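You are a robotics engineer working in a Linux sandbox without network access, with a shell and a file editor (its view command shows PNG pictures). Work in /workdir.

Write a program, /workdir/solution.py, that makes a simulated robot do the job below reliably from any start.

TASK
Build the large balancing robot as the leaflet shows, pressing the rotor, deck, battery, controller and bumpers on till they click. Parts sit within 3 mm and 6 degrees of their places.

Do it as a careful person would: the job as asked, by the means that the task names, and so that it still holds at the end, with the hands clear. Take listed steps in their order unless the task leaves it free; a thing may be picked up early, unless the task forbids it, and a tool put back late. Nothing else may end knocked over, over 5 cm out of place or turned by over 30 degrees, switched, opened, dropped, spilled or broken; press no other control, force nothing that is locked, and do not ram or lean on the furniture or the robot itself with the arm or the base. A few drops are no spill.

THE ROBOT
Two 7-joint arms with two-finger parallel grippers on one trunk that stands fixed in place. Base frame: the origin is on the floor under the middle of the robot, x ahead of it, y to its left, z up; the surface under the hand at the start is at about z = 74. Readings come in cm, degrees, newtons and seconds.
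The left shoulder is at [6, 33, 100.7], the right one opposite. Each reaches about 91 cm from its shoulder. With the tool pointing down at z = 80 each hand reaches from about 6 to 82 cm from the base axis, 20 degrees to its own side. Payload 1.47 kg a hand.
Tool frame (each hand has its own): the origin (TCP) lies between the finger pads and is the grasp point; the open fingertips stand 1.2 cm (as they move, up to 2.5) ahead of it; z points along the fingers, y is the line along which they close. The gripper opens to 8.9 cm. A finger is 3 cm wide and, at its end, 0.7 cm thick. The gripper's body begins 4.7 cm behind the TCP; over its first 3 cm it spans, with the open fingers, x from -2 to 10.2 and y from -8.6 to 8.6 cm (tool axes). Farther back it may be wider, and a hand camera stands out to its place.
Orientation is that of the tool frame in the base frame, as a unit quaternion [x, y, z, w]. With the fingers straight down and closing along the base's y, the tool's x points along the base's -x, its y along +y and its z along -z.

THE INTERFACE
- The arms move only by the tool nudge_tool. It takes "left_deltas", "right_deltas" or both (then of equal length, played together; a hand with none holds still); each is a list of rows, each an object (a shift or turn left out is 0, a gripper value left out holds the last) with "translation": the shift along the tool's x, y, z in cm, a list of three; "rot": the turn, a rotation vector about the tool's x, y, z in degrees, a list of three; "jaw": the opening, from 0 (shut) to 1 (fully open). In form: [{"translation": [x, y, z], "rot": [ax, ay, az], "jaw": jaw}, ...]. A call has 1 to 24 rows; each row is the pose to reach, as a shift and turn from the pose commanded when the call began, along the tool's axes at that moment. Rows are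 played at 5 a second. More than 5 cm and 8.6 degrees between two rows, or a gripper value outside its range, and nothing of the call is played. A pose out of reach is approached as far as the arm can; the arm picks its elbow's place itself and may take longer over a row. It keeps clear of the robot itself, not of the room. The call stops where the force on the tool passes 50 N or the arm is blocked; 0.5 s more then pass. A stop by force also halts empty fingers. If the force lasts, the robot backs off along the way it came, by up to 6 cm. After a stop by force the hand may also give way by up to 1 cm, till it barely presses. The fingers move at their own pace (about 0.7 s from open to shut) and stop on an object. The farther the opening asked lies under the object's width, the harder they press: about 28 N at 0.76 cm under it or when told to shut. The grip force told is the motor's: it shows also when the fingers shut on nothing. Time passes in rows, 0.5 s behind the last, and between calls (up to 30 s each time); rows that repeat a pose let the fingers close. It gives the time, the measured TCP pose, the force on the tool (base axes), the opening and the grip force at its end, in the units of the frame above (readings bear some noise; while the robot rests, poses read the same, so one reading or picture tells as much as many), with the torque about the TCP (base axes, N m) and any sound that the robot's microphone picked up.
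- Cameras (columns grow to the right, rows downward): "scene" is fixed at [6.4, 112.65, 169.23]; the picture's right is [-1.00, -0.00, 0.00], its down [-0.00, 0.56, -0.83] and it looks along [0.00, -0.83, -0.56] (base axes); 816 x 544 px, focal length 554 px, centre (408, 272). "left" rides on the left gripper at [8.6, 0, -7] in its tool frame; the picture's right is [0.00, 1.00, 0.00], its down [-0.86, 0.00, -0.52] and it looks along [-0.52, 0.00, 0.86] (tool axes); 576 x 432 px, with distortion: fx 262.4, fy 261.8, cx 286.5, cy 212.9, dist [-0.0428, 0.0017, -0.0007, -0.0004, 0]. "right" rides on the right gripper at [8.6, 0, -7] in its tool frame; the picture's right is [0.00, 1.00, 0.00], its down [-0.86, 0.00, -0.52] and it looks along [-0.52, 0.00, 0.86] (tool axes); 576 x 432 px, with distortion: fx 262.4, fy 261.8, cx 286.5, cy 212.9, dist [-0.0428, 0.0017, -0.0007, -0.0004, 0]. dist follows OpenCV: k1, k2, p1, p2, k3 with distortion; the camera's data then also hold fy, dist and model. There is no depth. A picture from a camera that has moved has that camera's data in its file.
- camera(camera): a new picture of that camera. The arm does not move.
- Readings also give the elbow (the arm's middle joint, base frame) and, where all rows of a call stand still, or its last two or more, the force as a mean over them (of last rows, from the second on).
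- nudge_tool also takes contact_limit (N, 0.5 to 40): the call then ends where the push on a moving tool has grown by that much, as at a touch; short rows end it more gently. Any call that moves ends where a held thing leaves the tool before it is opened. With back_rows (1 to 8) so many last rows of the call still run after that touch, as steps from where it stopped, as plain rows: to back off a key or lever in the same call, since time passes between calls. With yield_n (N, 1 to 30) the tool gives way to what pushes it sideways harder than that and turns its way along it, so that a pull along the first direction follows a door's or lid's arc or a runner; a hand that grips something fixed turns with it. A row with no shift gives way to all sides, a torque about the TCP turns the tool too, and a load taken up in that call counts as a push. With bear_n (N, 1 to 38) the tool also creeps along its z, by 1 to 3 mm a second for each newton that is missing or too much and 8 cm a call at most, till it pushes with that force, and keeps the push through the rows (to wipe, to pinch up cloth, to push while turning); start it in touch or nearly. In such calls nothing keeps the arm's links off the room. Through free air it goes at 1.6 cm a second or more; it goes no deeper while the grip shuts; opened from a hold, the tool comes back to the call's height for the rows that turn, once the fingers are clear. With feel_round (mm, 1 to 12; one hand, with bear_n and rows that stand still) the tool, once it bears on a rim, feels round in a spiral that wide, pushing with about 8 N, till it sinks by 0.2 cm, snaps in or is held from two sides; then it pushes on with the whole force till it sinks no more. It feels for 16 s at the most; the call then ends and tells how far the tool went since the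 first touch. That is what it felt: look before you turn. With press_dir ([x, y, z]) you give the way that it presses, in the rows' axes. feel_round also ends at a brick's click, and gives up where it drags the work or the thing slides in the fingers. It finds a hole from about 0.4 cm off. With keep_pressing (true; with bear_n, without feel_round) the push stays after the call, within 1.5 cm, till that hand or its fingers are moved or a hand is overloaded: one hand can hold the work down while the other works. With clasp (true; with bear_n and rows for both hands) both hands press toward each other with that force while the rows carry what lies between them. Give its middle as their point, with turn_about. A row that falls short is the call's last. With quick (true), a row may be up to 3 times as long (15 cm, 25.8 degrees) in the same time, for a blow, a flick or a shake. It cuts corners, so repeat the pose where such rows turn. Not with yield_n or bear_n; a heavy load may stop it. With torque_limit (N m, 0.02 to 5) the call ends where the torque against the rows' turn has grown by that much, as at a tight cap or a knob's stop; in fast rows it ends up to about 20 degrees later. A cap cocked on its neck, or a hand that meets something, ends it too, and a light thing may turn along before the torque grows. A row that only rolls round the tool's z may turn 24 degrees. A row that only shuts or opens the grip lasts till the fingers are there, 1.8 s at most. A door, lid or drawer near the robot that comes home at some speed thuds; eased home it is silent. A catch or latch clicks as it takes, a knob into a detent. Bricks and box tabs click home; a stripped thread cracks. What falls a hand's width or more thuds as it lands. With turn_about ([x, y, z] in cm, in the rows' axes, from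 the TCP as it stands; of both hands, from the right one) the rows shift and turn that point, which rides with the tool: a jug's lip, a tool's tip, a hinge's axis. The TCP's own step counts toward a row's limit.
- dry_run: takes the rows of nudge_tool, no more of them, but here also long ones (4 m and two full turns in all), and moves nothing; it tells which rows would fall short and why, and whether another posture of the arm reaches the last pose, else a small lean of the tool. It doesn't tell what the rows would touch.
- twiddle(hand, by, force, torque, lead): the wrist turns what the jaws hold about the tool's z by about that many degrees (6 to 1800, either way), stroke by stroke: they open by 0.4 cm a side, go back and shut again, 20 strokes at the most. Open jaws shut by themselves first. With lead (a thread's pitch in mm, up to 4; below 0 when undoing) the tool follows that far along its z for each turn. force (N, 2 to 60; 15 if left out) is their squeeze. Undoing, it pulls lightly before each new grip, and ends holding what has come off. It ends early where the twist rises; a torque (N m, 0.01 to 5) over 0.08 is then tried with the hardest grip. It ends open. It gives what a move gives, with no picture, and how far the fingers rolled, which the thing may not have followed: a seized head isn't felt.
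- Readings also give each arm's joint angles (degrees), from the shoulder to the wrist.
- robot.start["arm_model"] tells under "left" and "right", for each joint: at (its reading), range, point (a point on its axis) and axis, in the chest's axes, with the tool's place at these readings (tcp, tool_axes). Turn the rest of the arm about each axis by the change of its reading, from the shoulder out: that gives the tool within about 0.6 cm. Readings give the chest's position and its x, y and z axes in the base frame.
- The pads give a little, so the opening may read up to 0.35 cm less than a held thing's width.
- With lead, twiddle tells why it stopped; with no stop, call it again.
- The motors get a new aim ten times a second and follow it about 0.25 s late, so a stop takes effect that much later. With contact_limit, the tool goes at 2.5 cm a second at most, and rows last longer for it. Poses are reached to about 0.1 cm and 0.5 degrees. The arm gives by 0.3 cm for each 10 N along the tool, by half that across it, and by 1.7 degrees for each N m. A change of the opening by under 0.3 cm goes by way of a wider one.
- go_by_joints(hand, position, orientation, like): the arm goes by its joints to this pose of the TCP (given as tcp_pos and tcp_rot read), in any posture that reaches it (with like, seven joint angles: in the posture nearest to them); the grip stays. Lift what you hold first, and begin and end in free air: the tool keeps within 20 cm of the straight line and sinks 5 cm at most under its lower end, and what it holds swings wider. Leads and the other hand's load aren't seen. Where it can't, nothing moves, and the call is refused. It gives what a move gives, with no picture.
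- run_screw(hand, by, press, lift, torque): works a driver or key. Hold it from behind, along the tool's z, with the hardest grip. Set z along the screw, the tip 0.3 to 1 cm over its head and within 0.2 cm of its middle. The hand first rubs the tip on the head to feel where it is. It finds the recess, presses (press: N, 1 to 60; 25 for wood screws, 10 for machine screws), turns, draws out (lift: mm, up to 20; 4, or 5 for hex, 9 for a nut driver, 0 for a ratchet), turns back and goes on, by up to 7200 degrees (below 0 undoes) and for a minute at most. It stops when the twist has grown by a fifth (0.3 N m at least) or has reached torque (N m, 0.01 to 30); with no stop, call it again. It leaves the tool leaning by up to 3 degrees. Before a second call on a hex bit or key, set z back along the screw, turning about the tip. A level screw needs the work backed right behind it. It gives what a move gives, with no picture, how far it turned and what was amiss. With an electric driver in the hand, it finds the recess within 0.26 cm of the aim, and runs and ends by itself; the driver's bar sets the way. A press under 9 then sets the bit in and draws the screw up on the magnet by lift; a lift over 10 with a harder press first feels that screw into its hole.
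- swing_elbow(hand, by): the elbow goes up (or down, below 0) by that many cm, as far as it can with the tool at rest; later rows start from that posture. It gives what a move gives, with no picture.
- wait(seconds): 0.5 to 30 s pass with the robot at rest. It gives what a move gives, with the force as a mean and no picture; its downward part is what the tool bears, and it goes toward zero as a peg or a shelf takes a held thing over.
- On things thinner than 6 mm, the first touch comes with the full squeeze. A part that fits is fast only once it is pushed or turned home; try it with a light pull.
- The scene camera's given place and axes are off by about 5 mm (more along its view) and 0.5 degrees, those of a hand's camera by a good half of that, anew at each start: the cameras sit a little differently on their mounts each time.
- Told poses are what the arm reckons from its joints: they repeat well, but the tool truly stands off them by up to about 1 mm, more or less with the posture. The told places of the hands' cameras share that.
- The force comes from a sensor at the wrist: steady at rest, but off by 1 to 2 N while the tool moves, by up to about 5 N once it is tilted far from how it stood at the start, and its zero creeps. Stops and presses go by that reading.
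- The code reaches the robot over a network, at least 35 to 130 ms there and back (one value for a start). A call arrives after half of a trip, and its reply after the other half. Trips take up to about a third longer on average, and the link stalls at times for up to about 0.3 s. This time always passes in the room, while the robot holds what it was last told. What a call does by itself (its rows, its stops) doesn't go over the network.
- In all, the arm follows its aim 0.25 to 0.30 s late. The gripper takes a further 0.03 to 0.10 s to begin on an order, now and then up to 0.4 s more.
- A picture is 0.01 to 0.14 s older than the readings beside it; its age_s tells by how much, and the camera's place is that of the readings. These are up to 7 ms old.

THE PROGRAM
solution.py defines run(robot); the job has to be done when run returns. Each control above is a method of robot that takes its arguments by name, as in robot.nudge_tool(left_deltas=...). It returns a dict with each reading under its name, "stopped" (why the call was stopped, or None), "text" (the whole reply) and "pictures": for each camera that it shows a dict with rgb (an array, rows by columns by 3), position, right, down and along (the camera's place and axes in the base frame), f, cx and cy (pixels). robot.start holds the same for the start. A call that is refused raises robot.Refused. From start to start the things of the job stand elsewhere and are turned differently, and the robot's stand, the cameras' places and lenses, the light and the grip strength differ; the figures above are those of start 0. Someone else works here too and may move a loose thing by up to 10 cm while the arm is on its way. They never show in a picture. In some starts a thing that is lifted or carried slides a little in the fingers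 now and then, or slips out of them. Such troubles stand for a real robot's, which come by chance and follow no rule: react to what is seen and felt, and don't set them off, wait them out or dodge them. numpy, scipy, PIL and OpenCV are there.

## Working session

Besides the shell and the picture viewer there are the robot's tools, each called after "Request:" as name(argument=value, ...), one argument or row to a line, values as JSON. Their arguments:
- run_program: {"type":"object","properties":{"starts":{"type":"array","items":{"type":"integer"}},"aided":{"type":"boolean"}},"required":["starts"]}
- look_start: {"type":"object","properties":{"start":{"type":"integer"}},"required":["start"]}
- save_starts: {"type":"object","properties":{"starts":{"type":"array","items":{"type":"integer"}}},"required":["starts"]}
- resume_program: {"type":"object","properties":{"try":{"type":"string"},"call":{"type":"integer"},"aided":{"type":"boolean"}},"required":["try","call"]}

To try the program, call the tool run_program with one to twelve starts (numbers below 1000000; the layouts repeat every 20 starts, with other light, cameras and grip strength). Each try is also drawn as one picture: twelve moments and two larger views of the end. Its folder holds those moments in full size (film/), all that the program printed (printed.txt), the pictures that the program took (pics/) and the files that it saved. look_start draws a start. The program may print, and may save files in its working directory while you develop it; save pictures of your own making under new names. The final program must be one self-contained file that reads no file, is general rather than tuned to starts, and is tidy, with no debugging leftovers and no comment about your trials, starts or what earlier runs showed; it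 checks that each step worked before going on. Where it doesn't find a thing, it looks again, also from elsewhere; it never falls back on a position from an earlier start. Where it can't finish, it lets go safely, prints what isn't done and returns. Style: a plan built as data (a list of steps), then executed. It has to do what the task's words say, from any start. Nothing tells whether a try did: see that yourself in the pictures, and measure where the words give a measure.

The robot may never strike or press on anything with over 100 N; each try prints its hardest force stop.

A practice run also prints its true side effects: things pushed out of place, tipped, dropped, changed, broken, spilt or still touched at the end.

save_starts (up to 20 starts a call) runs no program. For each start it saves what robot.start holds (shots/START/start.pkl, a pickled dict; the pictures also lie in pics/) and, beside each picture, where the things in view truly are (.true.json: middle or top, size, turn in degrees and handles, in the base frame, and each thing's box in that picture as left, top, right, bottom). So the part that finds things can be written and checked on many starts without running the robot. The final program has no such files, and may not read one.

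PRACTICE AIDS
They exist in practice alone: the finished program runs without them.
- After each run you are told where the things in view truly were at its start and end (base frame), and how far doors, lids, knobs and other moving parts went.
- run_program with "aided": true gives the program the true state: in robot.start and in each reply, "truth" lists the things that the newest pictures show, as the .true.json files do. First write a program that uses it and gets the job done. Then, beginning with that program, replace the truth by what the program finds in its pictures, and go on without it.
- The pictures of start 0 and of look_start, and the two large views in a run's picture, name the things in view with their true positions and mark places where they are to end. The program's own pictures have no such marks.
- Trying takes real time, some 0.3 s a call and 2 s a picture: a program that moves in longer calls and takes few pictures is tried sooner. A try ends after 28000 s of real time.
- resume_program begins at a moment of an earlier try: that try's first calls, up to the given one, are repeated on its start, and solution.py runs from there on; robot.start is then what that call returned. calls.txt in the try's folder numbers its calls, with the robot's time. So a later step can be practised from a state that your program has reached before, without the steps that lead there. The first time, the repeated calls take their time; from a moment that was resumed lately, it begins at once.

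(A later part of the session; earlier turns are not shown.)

```bash
cd /workdir; cat src/e_arm.py src/f_plan.py src/g_bench.py
```

```text
# ---------------------------------------------------------------- the arms

SHOULDERS = {'left': np.array([6.0, 33.0, 100.7]), 'right': np.array([6.0, -33.0, 100.7])}
WRIST_BEHIND, WRIST_ASIDE, ARM_SPAN = 24.7, 7.6, 63.3
ROLL_RANGE = 155.0
FULL_WIDTH = 8.88
DOWN = pose(pitch=180)


class Setback(Exception):
    """A move did not work out; `thing` has to be found anew before the next try."""

    def __init__(self, reason, thing=None):
        super().__init__(reason)
        self.thing = thing


def tool_pose(x, y, z, yaw, lean=0.0):
    """Fingers down. At yaw 0 the camera is on the robot's side; `lean` lifts the fingers from it."""
    return pose(x, y, z, yaw) @ pose(pitch=-lean) @ DOWN


def tool_yaw(T):
    return float(np.degrees(np.arctan2(-T[0, 1], T[1, 1])))


def at_height(T, z):
    return raised(T, z - T[2, 3])


def line(start, end, step):
    """A straight path in rows of at most `step` cm and 8 degrees, with a half step at each end."""
    change = untwist(inv(start) @ end)
    count = max(np.linalg.norm(change[:3]) / step, np.linalg.norm(change[3:]) / 8.0)
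    steps = np.r_[0.5, np.ones(int(np.ceil(count)) - 1), 0.5] if count > 0.5 else np.ones(1)
    return [start @ twist(change * share) for share in np.cumsum(steps) / steps.sum()]


class Arm:
    """One arm with its gripper and camera."""

    def __init__(self, robot, name):
        self.robot, self.name = robot, name
        self.shoulder = SHOULDERS[name]
        self.mount = np.eye(4)
        self.clicks, self.refused = 0, []
        self.load = self.hold = self.held_width = None
        self.read(robot.start)

    def read(self, reply):
        self.pose = np.eye(4)
        self.pose[:3, :3] = Rotation.from_quat(reply[self.name + '_tcp_rot']).as_matrix()
        self.pose[:3, 3] = reply[self.name + '_tcp_pos']
        self.width = reply[self.name + '_width']
        self.stopped = reply['stopped']
        self.clicks += bool(re.search('heard:.*(snap|click)', reply['text']))
        if self.load:
            self.load.pose = self.pose @ self.hold
            if self.width < self.held_width / 2:
                load, self.load = self.load, None
                raise Setback(f'the {load.kind} left the fingers', load)

    def look(self):
        picture = self.robot.camera(camera=self.name)['pictures'][self.name]
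        return View(picture, self.pose[:3, 3], self.mount, hand_mask(round(self.width, 1)))

    def hand(self, T=None, width=None):
        """The hand as a thing in the way, where it is or at T."""
        return Thing('hand', hand_body(round(self.width if width is None else width, 1)),
                     self.pose if T is None else T)

    def distance(self, xy):
        return np.linalg.norm(xy - self.shoulder[:2], axis=-1)

    def bearing(self, T):
        dx, dy = T[:2, 3] - self.shoulder[:2]
        return float(np.degrees(np.arctan2(dy, dx)))

    def roll(self, T):
        """The last joint's turn from the middle of its range, with the elbow upright."""
        return wrap(tool_yaw(T) - self.bearing(T) - 180)

    def rolled(self, x, y, z, roll):
        return tool_pose(x, y, z, self.bearing(pose(x, y)) + roll + 180)

    def stretch(self, T):
        """Distance from the shoulder to the wrist with the tool at T."""
        towards = T[:3, 3] - WRIST_BEHIND * T[:3, 2] - self.shoulder
        along = towards @ T[:3, 2]
        return float(np.hypot(along, np.linalg.norm(towards - along * T[:3, 2]) - WRIST_ASIDE))

    def reaches(self, T):
        refused = any(np.linalg.norm(T[:2, 3] - other[:2, 3]) < 3 and np.abs(T[:3, :3] - other[:3, :3]).max() < 0.4
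                      for other in self.refused)
        return 13 < self.stretch(T) <= ARM_SPAN and abs(self.roll(T)) <= ROLL_RANGE and not refused

    def way(self, T):
        """Points of the arc round the shoulder along which the joints take the tool to T."""
        angles = np.radians(np.linspace(self.bearing(self.pose), self.bearing(T), 30))
        radii = np.linspace(self.distance(self.pose[:2, 3]), self.distance(T[:2, 3]), 30)
        return self.shoulder[:2] + radii[:, None] * np.c_[np.cos(angles), np.sin(angles)]

    def play(self, poses, width=None, **options):
        """One call that takes the tool through these poses."""
        rows = []
        for T in poses:
            step = untwist(inv(self.pose) @ T)
            rows.append({'translation': step[:3].tolist(), 'rot': step[3:].tolist()})
            if width is not None:
                rows[-1]['jaw'] = float(np.clip(width / FULL_WIDTH, 0, 1))
        self.read(self.robot.nudge_tool(**{self.name + '_deltas': rows}, **options))

    def go(self, T, step=4.0, limit=None):
        """Goes straight to T; False if the tool was stopped, or met a force of `limit`."""
        options = {} if limit is None else {'contact_limit': limit}
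        for _ in range(10):
            rows = line(self.pose, T, step)
            self.play(rows[:24], **options)
            if self.stopped or len(rows) <= 24:
                break
        return not self.stopped

    def lower(self, z, step, limit):
        return self.go(at_height(self.pose, z), step, limit)

    def grip(self, width):
        self.play([self.pose] * 3, width)

    def swing(self, T):
        """Goes to T by the joints, with the elbow upright."""
        side = -float(np.sign(self.shoulder[1]))
        for _ in range(2):
            try:
                self.read(self.robot.go_by_joints(
                    hand=self.name, position=T[:3, 3].tolist(),
                    orientation=Rotation.from_matrix(T[:3, :3]).as_quat().tolist(),
                    like=[side * self.bearing(T), 0, 0, 110, 0, 70, -side * self.roll(T)]))
            except self.robot.Refused:
                self.refused.append(T)
                break
            if np.linalg.norm(self.pose[:3, 3] - T[:3, 3]) < 1:
                return
        raise Setback(f'the {self.name} arm did not get where it was sent')

    def settle(self, T, tip):
        """Brings a point of the tool frame as near to its place at T as the arm's steps allow."""
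        self.go(T, 1.0)
        for _ in range(5):
            off = apply(T, tip) - apply(self.pose, tip)
            if np.abs(untwist(T @ inv(self.pose))[3:]).max() > 0.4:
                self.play([T])
            elif np.abs(off[:2]).max() > 0.058:
                self.play([pose(*0.7 * off) @ self.pose])
            else:
                break


# ---------------------------------------------------------------- the plan

@dataclass(frozen=True)
class Handling:
    """How a kind of part is gripped, in its own frame, and how it goes onto the assembly."""
    spot: tuple            # x and y of the grip, and the height of the fingertips
    widths: dict           # its width between the fingers, by the tool's yaw
    turns: int             # the yaw after which it looks the same again
    entry: float = 0.0     # how far above its seat it first meets the assembly
    clicks: bool = False
    edge_on: bool = False  # the camera of the hand that holds it sees only its edge


ROUND = 15


def all_round(width):
    return dict.fromkeys(range(0, 360, ROUND), width)


HANDLING = {
    'floor': Handling((0, 0, FLOOR_TOP + 0.1), {90: 3.58, 270: 3.58}, 360),
    'rotor': Handling((0, 0, 0.55), all_round(2.0), ROUND, 1.35, clicks=True),
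    'deck': Handling((0, 1.6, 0.5), {90: 3.95, 270: 3.95}, 360, 1.2, clicks=True),
    'battery': Handling((0, 0, 3.6), {0: 2.0, 90: 3.4, 180: 2.0, 270: 3.4}, 180, 1.1, clicks=True),
    'controller': Handling((0, 0, 0.3), {90: 4.2, 270: 4.2}, 360, 0.65, clicks=True),
    'post': Handling((0, 0, 9.3), dict.fromkeys((0, 90, 180, 270), 1.6), 90, 13.45),
    'drive face': Handling((0, 0, 9.8), {0: 0.3, 180: 0.3}, 360, 12.1, edge_on=True),
    'plain face': Handling((0, 0, 9.8), {0: 0.3, 180: 0.3}, 180, 12.1, edge_on=True),
    'top': Handling((0, 0, 0.42), all_round(2.5), 90, 1.35),
    'bumper': Handling((0, 0, 0.15), all_round(2.19), ROUND, 1.05, clicks=True),
}


@dataclass(frozen=True)
class Step:
    """A part and its seat in the frame of the floor plate, whose front is towards -y."""
    kind: str
    seat: np.ndarray


DECK_Z, TOP_Z = 4.8, FLOOR_TOP + POST_LENGTH
PLAN = [
    Step('rotor', pose(0, 0, 2.68)),
    Step('deck', pose(0, 0.04, DECK_Z)),
    Step('battery', pose(0, 2.0, DECK_Z + 0.5)),
    Step('controller', pose(0, -1.94, DECK_Z + 0.62)),
    *(Step('post', pose(x, y, FLOOR_TOP)) for x, y in CORNERS),
    Step('drive face', pose(0, ROD_AT, FLOOR_TOP)),
    Step('drive face', pose(ROD_AT, 0, FLOOR_TOP, -90)),
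    Step('plain face', pose(0, -ROD_AT, FLOOR_TOP)),
    Step('plain face', pose(-ROD_AT, 0, FLOOR_TOP, 90)),
    Step('top', pose(0, 0, TOP_Z)),
    *(Step('bumper', pose(x, y, TOP_Z + 0.3)) for x, y in CORNERS),
]


# ---------------------------------------------------------------- keeping track of the table

CLEAR_Z = TABLE_Z + 16.5
SURVEY_SPOTS = {'right': (47, -24), 'left': (46, 30)}
LANDMARKS = ['floor', 'top', 'deck', 'rotor']
OTHER_THINGS = ['face rack', 'post rack', 'leaflet', 'battery', 'controller'] + 4 * ['bumper']
SEARCH_TURNS = {'leaflet': 90, 'post rack': 180, 'top': 90, 'battery': 180, 'rotor': ROUND, 'bumper': ROUND}
LOOK_ALIKE = {'floor': (0, 90, 180, 270), 'deck': (0, 180), 'controller': (0, 180)}


class Unfinished(Exception):
    """The job cannot go on."""


def level(things):
    """Stands things that rest on one another back on the table."""
    T = things[0].pose
    move(things, pose(*T[:2, 3], TABLE_Z, yaw_of(T)) @ inv(T))


def best_fit(things, changes, views, others, sigma, reaches):
    """Fits the things after each of these (weight, change of pose), and keeps the best fit."""
    results = []
    for weight, change in changes:
        trial = [replace(thing, pose=change @ thing.pose) for thing in things]
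        share = fit(trial, views, others + trial, sigma, reaches)
        results.append((weight * share, share, trial))
    _, share, trial = max(results, key=lambda result: result[0], default=(0, 0, things))
    return share, [thing.pose for thing in trial]


def turned(thing):
    """The changes of pose after which a thing looks nearly the same, with equal weights."""
    return [(1, thing.pose @ pose(yaw=yaw) @ inv(thing.pose)) for yaw in LOOK_ALIKE.get(thing.kind, (0,))]


class Bench:
    """The two arms, and what is known of the things on the table."""

    def __init__(self, robot):
        self.robot = robot
        self.arms = [Arm(robot, name) for name in SURVEY_SPOTS]
        self.scene, self.table, self.floor = [], None, None

    def other(self, arm):
        return self.arms[arm is self.arms[0]]

    def group(self, thing):
        """A thing and what stands on it."""
        return [thing] + [part for part in self.scene if part.base is thing]

    def without(self, *things):
        return [thing for thing in self.scene if thing not in things]

    def passing_height(self, way, load, hold):
        """The TCP's height at which the hand and its load clear all that stands along a way."""
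        reach = np.array([[5, 0, 2.5]]) if load is None else apply(hold, load.shape.corners)
        radius, hang = np.hypot(*reach[:, :2].T).max(), max(2.5, reach[:, 2].max())
        points = np.concatenate([[[*way[0], TABLE_Z]]] + [thing.outline() for thing in self.without(load)])
        apart = np.min([np.linalg.norm(points[:, :2] - xy, axis=1) for xy in way], 0)
        return max(points[apart < radius + 3, 2].max() + hang + 1, points[apart < 14, 2].max() - 3)

    def carry(self, arm, T):
        """Takes the tool up, and across to above T, high enough to clear everything."""
        hang = 2.5 if arm.load is None else arm.pose[2, 3] - arm.load.outline()[:, 2].min()
        height = max(CLEAR_Z + hang, self.passing_height(arm.way(T), arm.load, arm.hold))
        if arm.pose[2, 3] < height - 0.5:
            arm.go(at_height(arm.pose, height))
        arm.swing(at_height(T, max(height, T[2, 3])))

    def park(self, arm):
        T = arm.rolled(32, 52 * np.sign(arm.shoulder[1]), 106, 0)
        if np.linalg.norm(T[:3, 3] - arm.pose[:3, 3]) > 1:
            self.carry(arm, T)

    def travel(self, arm, T):
        self.park(self.other(arm))
        self.carry(arm, T)

    def look_round(self, arm, xy, z):
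        """Four views from above a spot, or from as near to it as the arm gets at its ease."""
        x, y = arm.shoulder[:2] + unit(xy - arm.shoulder[:2]) * np.clip(arm.distance(xy), 30, 56)
        self.park(self.other(arm))
        if arm.width < FULL_WIDTH - 0.5:
            arm.grip(FULL_WIDTH)
        views = []
        for roll in np.array([135, 45, -45, -135]) * (1 if arm.roll(arm.pose) > 0 else -1):
            self.carry(arm, arm.rolled(x, y, z, roll))
            views.append(arm.look())
        return views

    def overview(self, height):
        return [view for arm in self.arms if not arm.load
                for view in self.look_round(arm, np.array(SURVEY_SPOTS[arm.name], float), height)]

    def find(self, things, survey):
        """Moves the things, as one, to where the survey shows them; False if it shows them nowhere."""
        others = self.without(*things)
        allowed = self.table.copy()
        for other in others:
            if other.pose[2, 3] < TABLE_Z + 0.5:
                allowed &= ~covered(other.outline(), 0.5)
        matches = survey.matches(things, SEARCH_TURNS.get(things[0].kind, 360), allowed, 8)
        changes = matches[1:] + [(score, change @ turn) for score, change in matches[:1]
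                                 for _, turn in turned(things[0])]
        share, poses = best_fit(things, changes, survey.views, others, ON_TABLE, (4, 2, 2))
        if share > 0.25:
            for thing, T in zip(things, poses):
                thing.pose = T
        return share > 0.25

    def collect(self, kinds, views):
        """Adds a thing of each kind to the scene, looking again from elsewhere for any not seen."""
        survey = Survey(views)
        if self.table is None:
            self.table = survey.table()
        for kind in kinds:
            things = unpacked(kind)
            if not self.find(things, survey):
                survey = Survey(self.overview(100))
                if not self.find(things, survey):
                    raise Unfinished(f'no {kind} is to be seen')
            self.scene += things

    def survey(self):
        """Finds everything on the table, and measures on the way how the cameras are mounted."""
        views = self.overview(107)
        self.collect(LANDMARKS, views)
        self.floor, landmarks = self.scene[0], self.scene[:]
        for arm in self.arms[::-1]:
            mark = min(landmarks[:2], key=lambda thing: arm.distance(thing.pose[:2, 3]))
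            near = self.look_round(arm, mark.pose[:2, 3], 101)
            mount = calibrate(near, landmarks, self.scene, arm.mount)
            for view in views:
                if view.mount is arm.mount:
                    view.mount, view.pose = mount, view.told @ mount
            views, arm.mount = views + near, mount
        self.collect(OTHER_THINGS, views)

    def find_again(self, thing):
        """Looks for a thing that is not where it was: first round that place, then everywhere."""
        arm = min((arm for arm in self.arms if not arm.load), key=lambda arm: arm.distance(thing.pose[:2, 3]))
        for look in (lambda: self.look_round(arm, thing.pose[:2, 3], 103), lambda: self.overview(107)):
            survey = Survey(look())
            if thing.base and self.find(self.group(thing.base), survey):
                if fit([thing], survey.views, self.scene, (0.3, 0.3, 0.05, 1, 1, 3), (4, 2, 2)) > 0.3:
                    return
            things = self.group(thing)
            level(things)
            if self.find(things, survey):
                thing.base = None
                return
        raise Unfinished(f'the {thing.kind} is not to be found again')
```

```bash
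cd /workdir; cat src/h_choose.py src/i_build.py src/z_main.py; cat dev/trace.py dev/x4.py dev/t7.py
```

```text
# ---------------------------------------------------------------- choosing hand and grip

PICK_OPENING, RELEASE_OPENING = 1.6, 0.8
LEANS = (0, -12, 12, -24, 24)
PILLARS = [Thing('shoulder', SHAPES['shoulder'], pose(x, y, TABLE_Z)) for x, y, _ in SHOULDERS.values()]


@dataclass(eq=False)
class Grip:
    arm: Arm
    tool: np.ndarray     # the tool's pose in the part's frame
    width: float


@dataclass
class Move:
    """A part, its grip, and where it is to go: onto the assembly, or else to a spot on the table."""
    thing: Thing
    grip: Grip
    seat: np.ndarray = None
    spot: np.ndarray = None
    via: np.ndarray = None     # if given, it is carried low over the table through this point


def grips(arms, kind, leans=(0,)):
    x, y, z = HANDLING[kind].spot
    found = []
    for arm, (yaw, width), lean in itertools.product(arms, HANDLING[kind].widths.items(), leans):
        tips = tool_pose(x, y, z + 1.5 * abs(np.sin(np.radians(lean))), yaw, lean)
        found.append(Grip(arm, tips @ pose(z=-tip_reach(width)), width))
    return found


def awkwardness(grip, where, opening, obstacles):
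    """How bad it is to work with this grip on a part at `where`; inf if it cannot be done."""
    arm, tool = grip.arm, where @ grip.tool
    above = at_height(tool, max(CLEAR_Z + grip.tool[2, 3], tool[2, 3] + 2))
    if not (arm.reaches(tool) and arm.reaches(above)):
        return np.inf
    hand = arm.hand(tool, grip.width + opening)
    room = min(gap(hand, other) for other in obstacles + PILLARS)
    if room < 0.15:
        return np.inf
    eye = apply(tool, CAMERA_MOUNT[:3, 3])
    sight = apply(where, [0, 0, 0.5]) - eye
    hidden = cast(obstacles, eye, unit(sight)[None])[0][0] < np.linalg.norm(sight) - 2
    across = max(0, np.sign(arm.shoulder[1]) * -arm.bearing(tool) - 50) / 5
    return (1 / room + hidden + across + (arm.roll(tool) / 150) ** 4 + max(0, arm.stretch(above) - 55) / 5
            + 10 * abs(tool[2, 0]))


def is_tall(thing):
    return thing.outline()[:, 2].max() > TABLE_Z + 2.5


class Planner(Bench):
    """Works out the next move from how things stand."""

    def pickups(self, thing, choice):
        return ranked((awkwardness(grip, thing.pose, PICK_OPENING, self.without(thing)), grip) for grip in choice)

    def seatings(self, step, choice):
        """For each grip, the cost and the easiest of the seats at which the part looks the same."""
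        @functools.cache
        def cost(arm, width, yaw):
            grip = next(grip for grip in choice if grip.arm is arm and grip.width == width)
            seat = self.floor.pose @ step.seat @ pose(yaw=yaw - tool_yaw(grip.tool))
            return awkwardness(grip, seat, RELEASE_OPENING, self.scene)

        turns = range(0, 360, HANDLING[step.kind].turns)
        options = {grip: ranked((cost(grip.arm, grip.width, round(tool_yaw(grip.tool) + turn) % 360),
                                 step.seat @ pose(yaw=turn)) for turn in turns) for grip in choice}
        return {grip: seats[0] for grip, seats in options.items() if seats}

    def room(self, obstacles, berth=0.0):
        """Each cell's distance from the table's edge and from the obstacles, the tall ones widened."""
        free = self.table.copy()
        for other in obstacles:
            free &= ~covered(other.outline(), berth * is_tall(other))
        return cv2.distanceTransform(np.uint8(free), cv2.DIST_L2, 5) * CELL

    def free_spots(self, thing, wanted):
        """A few of the wanted cells of the table, those with the most room for the thing first."""
        room = np.where(wanted, self.room(self.without(thing), 3.0), 0)
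        for _ in range(8):
            cell = np.unravel_index(room.argmax(), room.shape)
            if room[cell] > np.hypot(*thing.shape.corners[:, :2].T).max() + 0.5:
                yield GRID[cell]
            room[np.linalg.norm(GRID - GRID[cell], axis=-1) < 4] = 0

    def choose(self, step):
        """The move that seats a part for this step, or else puts one where that can be done."""
        parts = [thing for thing in self.scene if thing.kind == step.kind and thing.base is not self.floor]
        if HANDLING[step.kind].turns == ROUND:
            for thing in parts:
                thing.pose = pose(*thing.pose[:3, 3], yaw_of(self.floor.pose))
        seatings = self.seatings(step, grips(self.arms, step.kind))
        direct = ranked((cost + seatings[grip][0], Move(thing, grip, seat=seatings[grip][1]))
                        for thing in parts for cost, grip in self.pickups(thing, seatings))
        if direct:
            return direct[0][1]
        return self.hand_over(parts, ranked((cost, grip) for grip, (cost, _) in seatings.items())[:4])

    def hand_over(self, parts, seatings):
        """A move to a spot from which the part can be taken with one of the grips that seat it."""
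        between = np.all([np.abs(arm.distance(GRID) - 46) < 15 for arm in self.arms], 0)
        for thing in parts if not HANDLING[parts[0].kind].edge_on else []:
            others = self.without(thing)
            pickups = self.pickups(thing, grips(self.arms, thing.kind, LEANS))[:4]
            for xy in self.free_spots(thing, between):
                options = []
                for spot in (pose(*xy, TABLE_Z, yaw_of(thing.pose) + yaw) for yaw in range(0, 360, 30)):
                    onward = min([np.inf] + [cost + awkwardness(grip, spot, PICK_OPENING, others)
                                             for cost, grip in seatings])
                    options += [(onward + cost + awkwardness(grip, spot, PICK_OPENING, others),
                                 Move(thing, grip, spot=spot)) for cost, grip in pickups]
                if ranked(options):
                    return ranked(options)[0][1]
        raise Unfinished(f'no hand can bring a {parts[0].kind} to its seat')

    def fetch_floor(self):
        """The move that brings the floor plate within reach of the racks' arm; None if it is."""
        rack = next(thing for thing in self.scene if thing.kind == 'face rack')
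        arm = min(self.arms, key=lambda arm: arm.distance(rack.pose[:2, 3]))
        corners = [self.floor.pose @ pose(x, y) for x, y in CORNERS]
        if all(arm.stretch(tool_pose(*T[:2, 3], CLEAR_Z + POST_LENGTH + 0.3, 0)) <= ARM_SPAN for T in corners):
            return None
        others, start = self.without(self.floor), self.floor.pose[:2, 3]
        footprint = covered(self.floor.outline()[:, :2] - start + GRID[40, 40])[:81, :81]
        standing, passing = (cv2.erode(self.room(things), np.uint8(footprint))
                             for things in (others, filter(is_tall, others)))
        cost = np.linalg.norm(GRID - start, axis=-1) / 10 + 2 / (standing + EPS) + np.maximum(
            self.other(arm).distance(GRID) - 58, 0) / 4
        cost[(np.abs(arm.distance(GRID) - 43) > 11) | (standing < 0.7)] = np.inf
        pickups = self.pickups(self.floor, grips(self.arms, 'floor'))
        for _, xy in ranked(zip(cost.ravel(), GRID.reshape(-1, 2)))[:2000:10]:
            spot = pose(*xy, TABLE_Z, yaw_of(self.floor.pose))
            for via in (start + xy) / 2, np.array([xy[0], start[1]]), np.array([start[0], xy[1]]):
                way = np.r_[np.linspace(start, via, 30), np.linspace(via, xy, 30)]
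                if passing[tuple(cells_of(way).T)].min() > 0.5:
                    for _, grip in pickups:
                        if awkwardness(grip, spot, PICK_OPENING, others) < np.inf:
                            return Move(self.floor, grip, spot=spot, via=via)
        raise Unfinished('there is no room for the floor plate within reach')

    def watching_poses(self, watcher, holder, target):
        """Poses from which the free hand's camera sees the flat side of a face at `target`."""
        options = []
        for yaw, lean in itertools.product(range(0, 360, 10), (20, 32)):
            T = tool_pose(0, 0, 0, yaw, lean)
            T = pose(*(target[:3, 3] - apply(T @ CAMERA_MOUNT, [0, 0, 32]))) @ T
            facing = abs(np.sin(np.radians(yaw - yaw_of(target))))
            if facing > 0.6 and watcher.reaches(T):
                hand = watcher.hand(T, FULL_WIDTH)
                if min(gap(hand, other) for other in [*self.scene, holder.hand()]) > 3.5:
                    options.append((watcher.stretch(T) / 20 - facing + (watcher.roll(T) / 150) ** 4, T))
        return [T for _, T in ranked(options)]


# ---------------------------------------------------------------- building

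TRIES = 8
HOVER, LIFT = 0.5, 3.0
SEEN = 0.3
SNUG, SLID = (0.1, 0.05, 0.05, 0.3, 0.3, 1.0), (0.6, 0.05, 0.6, 0.3, 5.0, 1.0)
PECKS = [(0, 0), (0, 0), (0, 0.12), (0, -0.12), (0.12, 0), (-0.12, 0), (0, 0.22), (0, -0.22), (0.22, 0), (-0.22, 0)]


def leeway(thing, sigma):
    """How far a thing may be off; the turn of a round one cannot be seen."""
    return (*sigma[:5], 0.01) if HANDLING[thing.kind].turns == ROUND else sigma


class Builder(Planner):
    """Carries out the moves, and checks each."""

    def pick(self, thing, grip):
        arm, spot = grip.arm, HANDLING[thing.kind].spot
        standing_out = thing.shape.corners[:, 2].max() - spot[2] if thing is not self.floor else 4
        arm.grip(grip.width + PICK_OPENING)
        self.travel(arm, thing.pose @ grip.tool)
        if not arm.lower((thing.pose @ grip.tool)[2, 3] + standing_out + 3, 2.0, 6):
            raise Setback(f'something is in the way of the {thing.kind}', thing)
        before = thing.pose
        share, (seen,) = best_fit([thing], turned(thing), [arm.look()], self.without(thing),
                                  leeway(thing, (1, 1, 0.03, 0.3, 0.3, 5)), (12, 6, 3, 2))
        if share < SEEN:
            raise Setback(f'the {thing.kind} is not where it was', thing)
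        thing.pose = seen
        change = untwist(inv(before) @ seen)
        if np.linalg.norm(change[:2]) > 1 or abs(change[5]) > 10:
            raise Setback(f'the {thing.kind} lies otherwise than was thought')
        T = pose(*seen[:3, 3], yaw_of(seen)) @ grip.tool
        arm.go(at_height(T, arm.pose[2, 3] - 1), 1.0)
        if not arm.go(T, 1.0, 5) and arm.pose[2, 3] > T[2, 3] + 0.3:
            raise Setback(f'the fingers landed on something at the {thing.kind}', thing)
        arm.grip(0)
        if abs(arm.width - grip.width) > min(0.4, grip.width / 2):
            arm.grip(grip.width + PICK_OPENING)
            raise Setback(f'the fingers missed the {thing.kind}', thing)
        hold = inv(arm.pose) @ seen
        arm.load, arm.held_width = thing, arm.width
        arm.hold = pose(y=-apply(hold, spot)[1]) @ hold
        arm.go(raised(arm.pose, LIFT), 0.6, 15)

    def release(self, arm, opening):
        thing, arm.load = arm.load, None
        arm.grip(arm.held_width + opening)
        arm.go(raised(arm.pose, thing.outline()[:, 2].max() + 4 - arm.pose[2, 3] + 2.5), 2.0)

    def measure_hold(self, arm, views):
        """The load's pose in the tool frame as the views show it, be it as gripped or slid since."""
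        load, tool = arm.load, views[0].tool
        others = self.without(load)
        results = []
        for sigma, reaches in ((SNUG, (4, 2, 2)), (SLID, (16, 8, 4, 2, 2))):
            trial = replace(load, pose=tool @ arm.hold)
            share = fit([trial], views, others + [trial], leeway(load, sigma), reaches, tool)
            results.append((share, inv(tool) @ trial.pose))
        (snug_share, snug), (slid_share, slid) = results
        if slid_share > snug_share + 0.15 or len(views) > 1:
            return slid
        return snug

    def set_down(self, arm, spot, via=None):
        """Puts the load down on a free spot of the table."""
        thing = arm.load
        T = spot @ inv(arm.hold)
        if via is None:
            self.travel(arm, T)
        else:
            for shift in via - spot[:2, 3], (0, 0):
                arm.go(pose(*shift, LIFT) @ T, 1.0, 8)
        T = spot @ inv(self.measure_hold(arm, [arm.look()]))
        arm.go(raised(T, 1.0), 2.0, 8)
        arm.lower(T[2, 3] - 1.0, 0.1, 5)
        self.release(arm, PICK_OPENING)
        thing.base = None
        level([thing])

    def call_watcher(self, arm):
        """Brings the free hand to where it sees the held face from the side."""
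        watcher = self.other(arm)
        for T in self.watching_poses(watcher, arm, arm.load.pose)[:4]:
            try:
                watcher.grip(FULL_WIDTH)
                watcher.swing(T)
                return watcher
            except Setback:
                continue
        return None

    def sight(self, arm, seat, watcher=None):
        """Measures load and assembly; gives the tool's pose that seats the load, and the load's foot."""
        assembly, load = self.group(self.floor), arm.load
        views = [arm.look()]
        load.pose = views[0].tool @ arm.hold
        level(assembly)
        if fit(assembly, views, self.scene, (0.7, 0.7, 0.1, 0.1, 0.1, 3)) < SEEN:
            raise Setback('the assembly is not where it was', self.floor)
        if watcher:
            view = watcher.look()
            view.others = [arm.hand()]
            seen = [replace(thing) for thing in assembly]
            fit(seen, [view], self.without(*assembly) + seen, (0.2, 0.2, 0.2, 0.15, 0.15, 0.15), (4, 2, 2))
            view.pose = self.floor.pose @ inv(seen[0].pose) @ view.pose
            views.append(view)
        hold = self.measure_hold(arm, views)
        return self.floor.pose @ seat @ inv(hold) @ inv(views[0].tool) @ arm.pose, hold[:3, 3]

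    def slide_home(self, arm, home, entry):
        """Lowers a part that lies loosely in its seat; True if it went all the way."""
        return (arm.lower(home + entry - 1.0, 0.1, 4) and arm.lower(min(home + 0.6, arm.pose[2, 3]), 0.5, 7)
                and not arm.lower(home - 0.6, 0.1, 4) and abs(arm.pose[2, 3] - home) < 0.35)

    def press_home(self, arm, home, entry):
        """Presses a part on, harder each time; True if it clicked."""
        clicks = arm.clicks
        arm.lower(home - 0.5, 0.1, 4)
        if arm.clicks == clicks and arm.pose[2, 3] > home + entry - 0.3:
            arm.play([arm.pose] * 3, bear_n=8, feel_round=3)
        if arm.pose[2, 3] > home + entry - 0.15:
            return False
        for force in (12, 18, 26, 36):
            arm.lower(arm.pose[2, 3] - 2.0, 0.1, force)
            if arm.clicks > clicks:
                return True
        return False

    def insert(self, arm, seat):
        """Takes the load to its seat; where it does not go in, measures anew and tries beside."""
        thing, handling = arm.load, HANDLING[arm.load.kind]
        lift = handling.entry + HOVER
        self.travel(arm, raised(self.floor.pose @ seat @ inv(arm.hold), lift))
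        T, foot = self.sight(arm, seat)
        arm.go(at_height(T, arm.pose[2, 3]), 1.0)
        if not arm.go(raised(T, lift), 2.0, 6):
            raise Setback(f'something is in the way of the {thing.kind}', self.floor)
        watcher = self.call_watcher(arm) if handling.edge_on else None
        push = self.press_home if handling.clicks else self.slide_home
        for peck in PECKS:
            T, foot = self.sight(arm, seat @ pose(*peck), watcher)
            arm.settle(raised(T, lift), foot)
            if push(arm, T[2, 3], handling.entry):
                self.release(arm, RELEASE_OPENING)
                thing.base, thing.pose = self.floor, self.floor.pose @ seat
                return
            arm.lower(T[2, 3] + lift, 0.5, 15)
        raise Unfinished(f'the {thing.kind} does not go into its seat')

    def check(self, arm, thing):
        """Looks whether a part that was just let go sits in its seat."""
        view, assembly = arm.look(), self.group(self.floor)
        level(assembly)
        fit(assembly, [view], self.scene, (0.5, 0.5, 0.1, 0.1, 0.1, 2))
        trial = replace(thing)
        share = fit([trial], [view], self.without(thing) + [trial], leeway(thing, (0.1, 0.1, 0.2, 1, 1, 2)), (4, 2, 2))
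        level(assembly)
        return share

    def carry_out(self, move):
        arm = move.grip.arm
        if not arm.load:
            self.pick(move.thing, move.grip)
        if move.seat is None:
            self.set_down(arm, move.spot, move.via)
        else:
            self.insert(arm, move.seat)
            self.check(arm, move.thing)

    def build(self, step):
        """Does one step of the plan, looking and choosing anew after each setback."""
        move = None
        for _ in range(TRIES):
            if not (move and move.grip.arm.load):
                move = (step is PLAN[0] and self.fetch_floor()) or self.choose(step)
            try:
                self.carry_out(move)
                if move.seat is not None:
                    return
            except Setback as setback:
                print(f'Setback: {setback}.')
                if setback.thing:
                    self.find_again(setback.thing)
        raise Unfinished(f'the {step.kind} could not be fitted')

    def let_go(self):
        """Puts down whatever a hand still holds, and takes both hands out of the way."""
        for arm in self.arms:
            if arm.load:
                near = np.abs(arm.distance(GRID) - 45) < 15
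                for xy in itertools.islice(self.free_spots(arm.load, near), 1):
                    self.set_down(arm, pose(*xy, TABLE_Z, yaw_of(arm.load.pose)))
        for arm in self.arms:
            self.park(arm)


def run(robot):
    builder = Builder(robot)
    steps = list(PLAN)
    try:
        builder.survey()
        while steps:
            builder.build(steps[0])
            steps.pop(0)
        print('The balancing robot is built.')
    except (Unfinished, Setback, robot.Refused) as trouble:
        print(f'Stopped: {trouble}. Not fitted: {", ".join(step.kind for step in steps)}.')
    builder.let_go()


# ================= dev tracing
import time, pickle
T0=time.time()
np.set_printoptions(precision=2,suppress=True,linewidth=200)
def pp(T):
    e=Rotation.from_matrix(T[:3,:3]).as_euler('ZYX',degrees=True)
    return '(%.2f %.2f %.2f | %.2f %.2f %.2f)'%(*T[:3,3],*e)
LOGF=open('trace.txt','w')
def log(*a):
    print(*a,file=LOGF,flush=True)
def extra(reply):
    return ['CONTACT '+l[11:17] if 'as much as was asked' in l else l[:200] for l in reply['text'].split('\n') if l and not l.startswith(('left_','right_','chest','time_s','left joints','right joints'))]
VIEWS=[]; NCALL=[0]; TRUTH=[]; LAST=[None]
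KIND={'cube floor plate':'floor','slotted post':'post','plain face':'plain face','blue drive face':'drive face','cube top plate':'top','brass rotor':'rotor','orange deck':'deck','black battery':'battery','green controller':'controller','round bumper':'bumper'}
class Spy:
    def __init__(s,rb): s.rb=rb; s.start=rb.start; s.Refused=rb.Refused
    def __getattr__(s,k): return getattr(s.rb,k)
    def call(s,name,k):
        try: r=getattr(s.rb,name)(**k)
        except s.rb.Refused as e:
            NCALL[0]+=1; log('  #%d REFUSED'%NCALL[0],name,str(k)[:200],e); raise
        NCALL[0]+=1; LAST[0]=r
        if r.get('truth'): TRUTH.append((NCALL[0],r['truth']))
        return r
    def camera(s,**k):
        r=s.call('camera',k); x=[l for l in r['text'].split('\n') if 'heard' in l]; log('  #%d %s look'%(NCALL[0],k['camera'][0]),*x); return r
    def go_by_joints(s,**k):
        r=s.call('go_by_joints',k); h=k['hand']
        log('  #%d %s t=%.0f joints ->'%(NCALL[0],h[0],r['time_s']),r[h+'_tcp_pos'],np.round(r[h+'_joint angles']).astype(int),'Fz',r[h+'_ft_force'][2],'w',r[h+'_width'],*extra(r)); return r
    def nudge_tool(s,**k):
        r=s.call('nudge_tool',k); h='left' if 'left_deltas' in k else 'right'; rows=k.pop(h+'_deltas')
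        log('  #%d %s t=%.0f n=%d %s%s%s ->'%(NCALL[0],h[0],r['time_s'],len(rows),np.array(rows[-1]['translation']),' jaw %.1f'%(rows[-1]['jaw']*8.88) if 'jaw' in rows[-1] else '',' '+str(k).replace('contact_limit','lim') if k else ''),r[h+'_tcp_pos'],'F',r[h+'_ft_force'],'w',r[h+'_width'],*extra(r)); return r
_look=Arm.look
def look(self):
    v=_look(self); v.n=NCALL[0]
    VIEWS.append((NCALL[0],self.name,self.pose.copy(),self.width,self.mount.copy()))
    return v
Arm.look=look
FITS=[]
_fit=fit
def fit(things,views,scene,sigma,reaches=(8,4,2,2),frame=None):
    before=things[0].pose.copy()
    s=_fit(things,views,scene,sigma,reaches,frame)
    if len(views)<=2:
        log('     fit %s x%d v%d share %.2f %s moved %s'%(things[0].kind,len(things),len(views),s,pp(things[0].pose),untwist(inv(before)@things[0].pose)))
        FITS.append(([v.n for v in views],[(t.kind,t.pose.copy()) for t in things],[(t.kind,t.pose.copy()) for t in scene if t not in things and t.kind!='hand'],s))
    return s
_best=best_fit
def best_fit(things,changes,views,*a):
    s,P=_best(things,changes,views,*a)
    if len(views)>2: log('  found',things[0].kind,'share %.2f'%s,pp(P[0]),'scores',np.array([c[0] for c in changes]))
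    return s,P
def dump(b):
    pickle.dump(VIEWS,open('views.pkl','wb')); pickle.dump(FITS,open('fits.pkl','wb')); pickle.dump(TRUTH,open('truth.pkl','wb'))
def snapshot(b,name):
    pickle.dump(dict(scene=[(t.kind,t.pose,b.scene.index(t.base) if t.base else None) for t in b.scene],table=b.table,mounts=[a.mount for a in b.arms]),open(name,'wb'))

def truth_near(kind, T):
    best=None
    for n,tr in TRUTH[::-1][:1]:
        for t in tr:
            if KIND.get(t.get('name'))==kind:
                best=(best or [])+[t]
    return best
_co=Builder.carry_out
def carry_out(self,m):
    g=m.grip
    log('== MOVE',m.thing.kind,g.arm.name,'from',pp(m.thing.pose),'grip',pp(g.tool),'w',g.width,'seat' if m.seat is not None else 'spot',pp(m.seat if m.seat is not None else m.spot),'real %.0f'%(time.time()-T0))
    try: _co(self,m)
    except Exception as e:
        log('!! ',type(e).__name__,e); raise
    finally:
        dump(self); snapshot(self,'scene_%04d.pkl'%NCALL[0])
Builder.carry_out=carry_out
_run=run
_init=Builder.__init__
B=[None]
def init(self,robot): _init(self,robot); B[0]=self
Builder.__init__=init
_sv=Builder.survey
def survey(self):
    _sv(self)
    for a in self.arms: log('mount',a.name,untwist(a.mount))
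    snapshot(self,'scene.pkl'); log('real %.0f'%(time.time()-T0))
Builder.survey=survey
def run(robot):
    try: _run(Spy(robot))
    finally:
        dump(B[0]); log('END real %.0f'%(time.time()-T0), 'floor',pp(B[0].floor.pose) if B[0].floor else None)
# offline planner test on the layouts
from data import *
class R: pass
def bench(s):
    r=R(); r.start=pickle.load(open(f'/workdir/shots/{s}/start.pkl','rb')); b=Builder(r)
    f=sorted(glob.glob(f'/workdir/runs/*_start{s}/scene.pkl'))
    if f:
        d=pickle.load(open(f[-1],'rb')); b.scene=[Thing(k,SHAPES[k],T) for k,T,_ in d['scene']]; b.table=d['table']
        for t,(_,_,i) in zip(b.scene,d['scene']): t.base=None if i is None else b.scene[i]
    else:
        b.scene=truth_things(s); x0=min(t.pose[0,3] for t in b.scene)-4
        b.table=(GRID[...,0]>x0)&(np.abs(GRID[...,1]-5)<58)
    b.floor=[t for t in b.scene if t.kind=='floor'][0]
    return b
if __name__=='__main__':
  for s in map(int,sys.argv[1:]):
    b=bench(s); out=[]; t0=time.time()
    try:
        m=b.fetch_floor()
        if m: out.append('FLOOR %s %s->%s'%(m.grip.arm.name[0],b.floor.pose[:2,3].round(),(m.via.round(),m.spot[:2,3].round()))); b.floor.pose=m.spot
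        for step in PLAN:
            if not [t for t in b.scene if t.kind==step.kind and t.base is not b.floor]: continue
            for k in range(3):
                m=b.choose(step); g=m.grip
                if m.seat is None:
                    out.append('RELAY[%s %s lean%.0f %s->%s]'%(step.kind[:3],g.arm.name[0],np.degrees(np.arcsin(abs(g.tool[2,0]))),m.thing.pose[:2,3].round(),m.spot[:2,3].round())); m.thing.pose=m.spot; continue
                c=awkwardness(g,m.thing.pose,PICK_OPENING,b.without(m.thing))+awkwardness(g,b.floor.pose@m.seat,RELEASE_OPENING,b.without(m.thing))
                txt='%s:%s%.0f'%(step.kind[:2],g.arm.name[0],c)
                if HANDLING[step.kind].edge_on:
                    tg=raised(b.floor.pose@m.seat,12.6); g.arm.pose=tg@g.tool; g.arm.width=.3; txt+='w%d'%len(b.watching_poses(b.other(g.arm),g.arm,tg))
                out.append(txt); m.thing.pose=b.floor.pose@m.seat; m.thing.base=b.floor; break
    except Unfinished as e: out.append('FAIL '+str(e))
    print(s,'%.0fs'%(time.time()-t0),' '.join(out),flush=True)
```

View /workdir/start0/pics/000_scene.png

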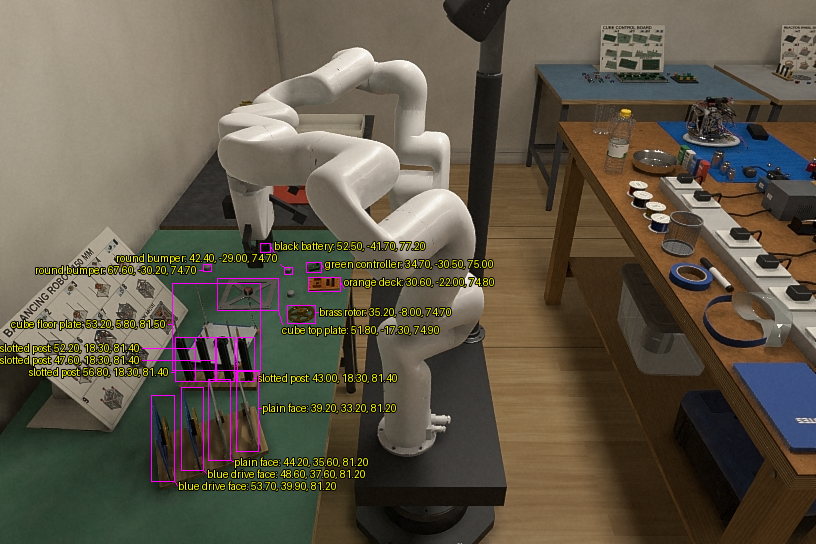

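```bash
cd /workdir; cat dev/dv.py dev/data.py dev/dr.py dev/t9.py dev/t10.py dev/show.py; ls runs; ls runs/015_start5 | head -40; nproc; free -g
```

```text
import sys,glob,json,os,pickle,time
import numpy as np, cv2
from PIL import Image
_src=''.join(open(f).read() for f in sorted(glob.glob('/workdir/src/[a-y]_*.py')))
exec(compile(_src,'src','exec'),globals())
np.set_printoptions(precision=3,suppress=True,linewidth=200)
def pic(path):
    d=json.load(open(path+'.json')); d['rgb']=np.array(Image.open(path+'.png').convert('RGB')); return d
def thing(kind,x,y,yaw,z=0): return Thing(kind,SHAPES[kind],pose(x,y,TABLE_Z+z,yaw))
def overlay(view,things,scene,S=4,pad=15,box_=None,wire=False,size=None):
    E=[Edges(view,t,scene) for t in things]; E=[e for e in E if len(e)]
    allp=np.concatenate([view.project(apply(t.pose,t.shape.corners)) for t in things])
    allp=allp[allp[:,0]>-98]
    x0,y0=np.maximum(allp.min(0)-pad,0).astype(int); x1,y1=np.minimum(allp.max(0)+pad,[576,432]).astype(int)
    if box_: x0,y0,x1,y1=box_
    if size: S=size/max(x1-x0,y1-y0,1)
    im=np.clip(255*(np.clip(view.image[y0:y1,x0:x1],0,None)/230.)**0.8,0,255).astype(np.uint8)
    im=cv2.resize(im,None,fx=S,fy=S,interpolation=cv2.INTER_CUBIC)
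    f=lambda p:tuple(np.round(((p-[x0,y0]+0.5)*S-0.5)*16).astype(int).tolist())
    if wire:
        for t in things:
            P=apply(t.pose,t.shape.points); eye=view.pose[:3,3]; d=np.linalg.norm(P-eye,axis=1)
            vis=cast(view.occluders(list({id(q):q for q in [t,*scene]}.values())),eye,(P-eye)/d[:,None])[0]>d-0.04
            for p in view.project(P[vis]): cv2.circle(im,f(p),10,(0,255,255),-1,cv2.LINE_AA,4)
    for e in E:
        P,g,o,c=e.measure(3)
        for p,oo,cc in zip(view.project(P),o,c):
            cv2.circle(im,f(p),16,(255,0,255) if cc>0.2 and abs(oo)<0.7 else (255,255,0) if cc>0.2 else (255,0,0),-1,cv2.LINE_AA,4)
    return im[::-1,::-1]
def sheet(ims,cols,out='/workdir/v/m.png'):
    w=max(i.shape[1] for i in ims);h=max(i.shape[0] for i in ims)
    M=np.zeros((h*((len(ims)+cols-1)//cols),w*cols,3),np.uint8)
    for k,im in enumerate(ims): M[k//cols*h:k//cols*h+im.shape[0],k%cols*w:k%cols*w+im.shape[1]]=im
    Image.fromarray(M).save(out)
def pp(T): 
    e=Rotation.from_matrix(T[:3,:3]).as_euler('ZYX',degrees=True)
    return '(%.2f %.2f %.2f | %.2f %.2f %.2f)'%(*T[:3,3],*e)
from dv import *
KIND={'cube floor plate':'floor','slotted post':'post','plain face':'plain face','blue drive face':'drive face','cube top plate':'top','brass rotor':'rotor','orange deck':'deck','black battery':'battery','green controller':'controller','round bumper':'bumper'}
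def truth_things(s):
    T={}
    for c in ['scene','left','right']:
        for t in json.load(open(f'/workdir/shots/{s%20}/pics/000_{c}.true.json'))['things']: T[(t['name'],tuple(t['centre']))]=t
    out=[]
    for t in T.values():
        k=KIND[t['name']]; x,y,_=t['centre']; yaw=t['yaw']
        th=thing(k,x,y,yaw,t['foot_top_z'][0]-74)
        if k=='drive face': th.pose=th.pose@pose(0,0.7,0)
        out.append(th)
    for rack,kinds in (('post rack',['post']),('face rack',['plain face','drive face'])):
        P=[t for t in out if t.kind in kinds]; c=np.mean([t.pose[:3,3] for t in P],0)
        P.sort(key=lambda t:t.pose[0,3]); d=P[-1].pose[:2,3]-P[0].pose[:2,3]
        yaw=np.degrees(np.arctan2(d[1],d[0]))-90
        out.append(thing(rack,c[0],c[1],yaw))
    return out
def views_of(run,h,width=8.88,mount=np.eye(4)):
    H=hand_mask(width); fs=sorted(glob.glob(f'/workdir/runs/{run}/pics/*_{h}.png'))[1:]
    P=[pic(f[:-4]) for f in fs]
    if os.path.exists(f'/workdir/runs/{run}/log.pkl'):
        tcp=[T[:3,3] for n,T,told,q in pickle.load(open(f'/workdir/runs/{run}/log.pkl','rb')) if n==h]
    else:
        tcp=[np.array(p['position'])-np.array([p['right'],p['down'],p['along']]).T@CAMERA_MOUNT[:3,:3].T@CAMERA_MOUNT[:3,3] for p in P]
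    return [View(p,t,mount,H) for p,t in zip(P,tcp)]
from show import *
def drops(run):
    d,V,F=load(run); return d,V,pickle.load(open(d+'/drops.pkl','rb'))
if __name__=='__main__':
    ims=[]
    for a in sys.argv[2:]:
        run,k,j=a.split(':'); d,V,D=drops(run); v=view_of(d,V,D[int(k)]['views'][int(j)])
        im=np.ascontiguousarray(np.clip(v.image*1.25,0,255).astype(np.uint8)[::-1,::-1][60:,70:-70]); cv2.putText(im,a+' '+str(D[int(k)]['kind']),(3,12),0,0.45,(255,255,255)); ims.append(im)
    sheet(ims,int(sys.argv[1]))
from dr import *
KIND={'cube floor plate':'floor','slotted post':'post','plain face':'plain face','blue drive face':'drive face','cube top plate':'top','brass rotor':'rotor','orange deck':'deck','black battery':'battery','green controller':'controller','round bumper':'bumper'}
run=sys.argv[1]; d,V,D=drops(run); TR=pickle.load(open(d+'/truth.pkl','rb'))
table=pickle.load(open(d+'/scene.pkl','rb'))['table']
lost=[]; ims=[]; out=[]
for k,dr in enumerate(D[:-1]):
    t0=time.time(); sc=mk(dr['scene'])+lost; vs=[view_of(d,V,n) for n in dr['views']]
    t=thing(dr['kind'],*dr['at'][:2,3],0,15)
    t.pose,sh=locate(t,vs,sc,table)
    tr=[x for n,L in TR if n in dr['views'] for x in L if KIND.get(x['name'])==t.kind]
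    cen=t.centred()[:3,3]; x=min(tr,key=lambda x:np.linalg.norm(x['centre']-cen))
    print(k,t.kind,'%.0fs'%(time.time()-t0),'share %.2f'%sh,cen.round(1),'tilt %.0f'%np.degrees(np.arccos(t.pose[2,2])),'| true',x['centre'],x['tilt'],flush=True)
    out.append((t.kind,t.pose,[(q.kind,q.pose) for q in sc]))
    lost.append(t); v=max(vs,key=lambda v:len(Edges(v,t,sc))); ims.append(overlay(v,[t],sc+[t],size=200,wire=True,pad=8))
pickle.dump(out,open(d+'/found.pkl','wb'))
sheet(ims,5,'/workdir/v/m%s.png'%run[-1])
from dr import *
ims=[]
for a in sys.argv[1:]:
    run,k,j=a.split(':'); d,V,D=drops(run); k=int(k); F=pickle.load(open(d+'/found.pkl','rb')); table=pickle.load(open(d+'/scene.pkl','rb'))['table']
    v=view_of(d,V,D[k]['views'][int(j)]); sh=SHAPES[D[k]['kind']]
    e=Evidence(v,mk(F[k][2]),table,{s.colour for s in sh.solids})
    ims.append(cv2.resize(np.clip(v.image*1.25,0,255).astype(np.uint8),(288,216),interpolation=cv2.INTER_AREA)[::-1,::-1])
    ims.append(np.dstack([np.clip(e.merit*255,0,255),np.clip((e.merit+1.9)*60,0,255),np.clip((e.merit+1.9)*60,0,255)]).astype(np.uint8)[::-1,::-1])
sheet(ims,4)
# usage: show.py run cols size N[:kind] ...   overlays of the logged fits on picture N
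from dv import *
def load(run):
    d=glob.glob(f'/workdir/runs/{run}*')[0]
    V={}
    for n,h,T,w,m in pickle.load(open(d+'/views.pkl','rb')):
        V[n]=(h,T,w,m)
    return d,V,pickle.load(open(d+'/fits.pkl','rb'))
def view_of(d,V,n,mount=None):
    h,T,w,m=V[n]; f=sorted(glob.glob(f'{d}/pics/*_{h}.png')); idx=[k for k in sorted(V) if V[k][0]==h].index(n)
    return View(pic(f[idx+1][:-4]),T[:3,3],m if mount is None else mount,hand_mask(round(w,1)))
mk=lambda L:[Thing(k,SHAPES[k],T) for k,T in L]
if __name__=='__main__':
    d,V,F=load(sys.argv[1]); cols,size=int(sys.argv[2]),int(sys.argv[3]); ims=[]
    for a in sys.argv[4:]:
        n,_,kind=a.partition(':'); n=int(n); v=view_of(d,V,n)
        fs=[f for f in F if n in f[0] and (not kind or f[1][0][0].startswith(kind.rstrip('+')))]
        if not fs: ims.append(cv2.resize(np.clip(v.image*1.2,0,255).astype(np.uint8)[::-1,::-1],None,fx=size/576,fy=size/576)); continue
        _,th,sc,s=fs[-1]; th,sc=mk(th),mk(sc)
        im=np.ascontiguousarray(overlay(v,th,th+sc,size=size,wire=kind.endswith('+')))
        cv2.putText(im,'%d %s %.2f'%(n,th[0].kind,s),(3,12),0,0.45,(255,255,255)); ims.append(im)
    sheet(ims,cols)
002_start1
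003_start0
004_start0
005_start0
006_start0
007_start0
007_start1
007_start13
007_start16
007_start3
007_start6
007_start9
008_start0
009_start0
010_start0
011_start0
012_start0
013_start0
014_start12
014_start13
014_start3
014_start8
015_start0
015_start5
015_start8
016_start0
016_start2
016_start6
calls.txt
film
film.png
fits.pkl
pics
printed.txt
scene.pkl
scene_0055.pkl
scene_0076.pkl
scene_0100.pkl
scene_0123.pkl
scene_0150.pkl
scene_0172.pkl
scene_0194.pkl
scene_0207.pkl
scene_0242.pkl
scene_0296.pkl
scene_0343.pkl
scene_0370.pkl
scene_0420.pkl
scene_0488.pkl
scene_0505.pkl
scene_0518.pkl
scene_0530.pkl
scene_0542.pkl
scene_0554.pkl
scene_0566.pkl
solution.py
trace.txt
truth.pkl
views.pkl
2
               total        used        free      shared  buff/cache   available
Mem:               3           0           3           0           0           3
Swap:              0           0           0
```

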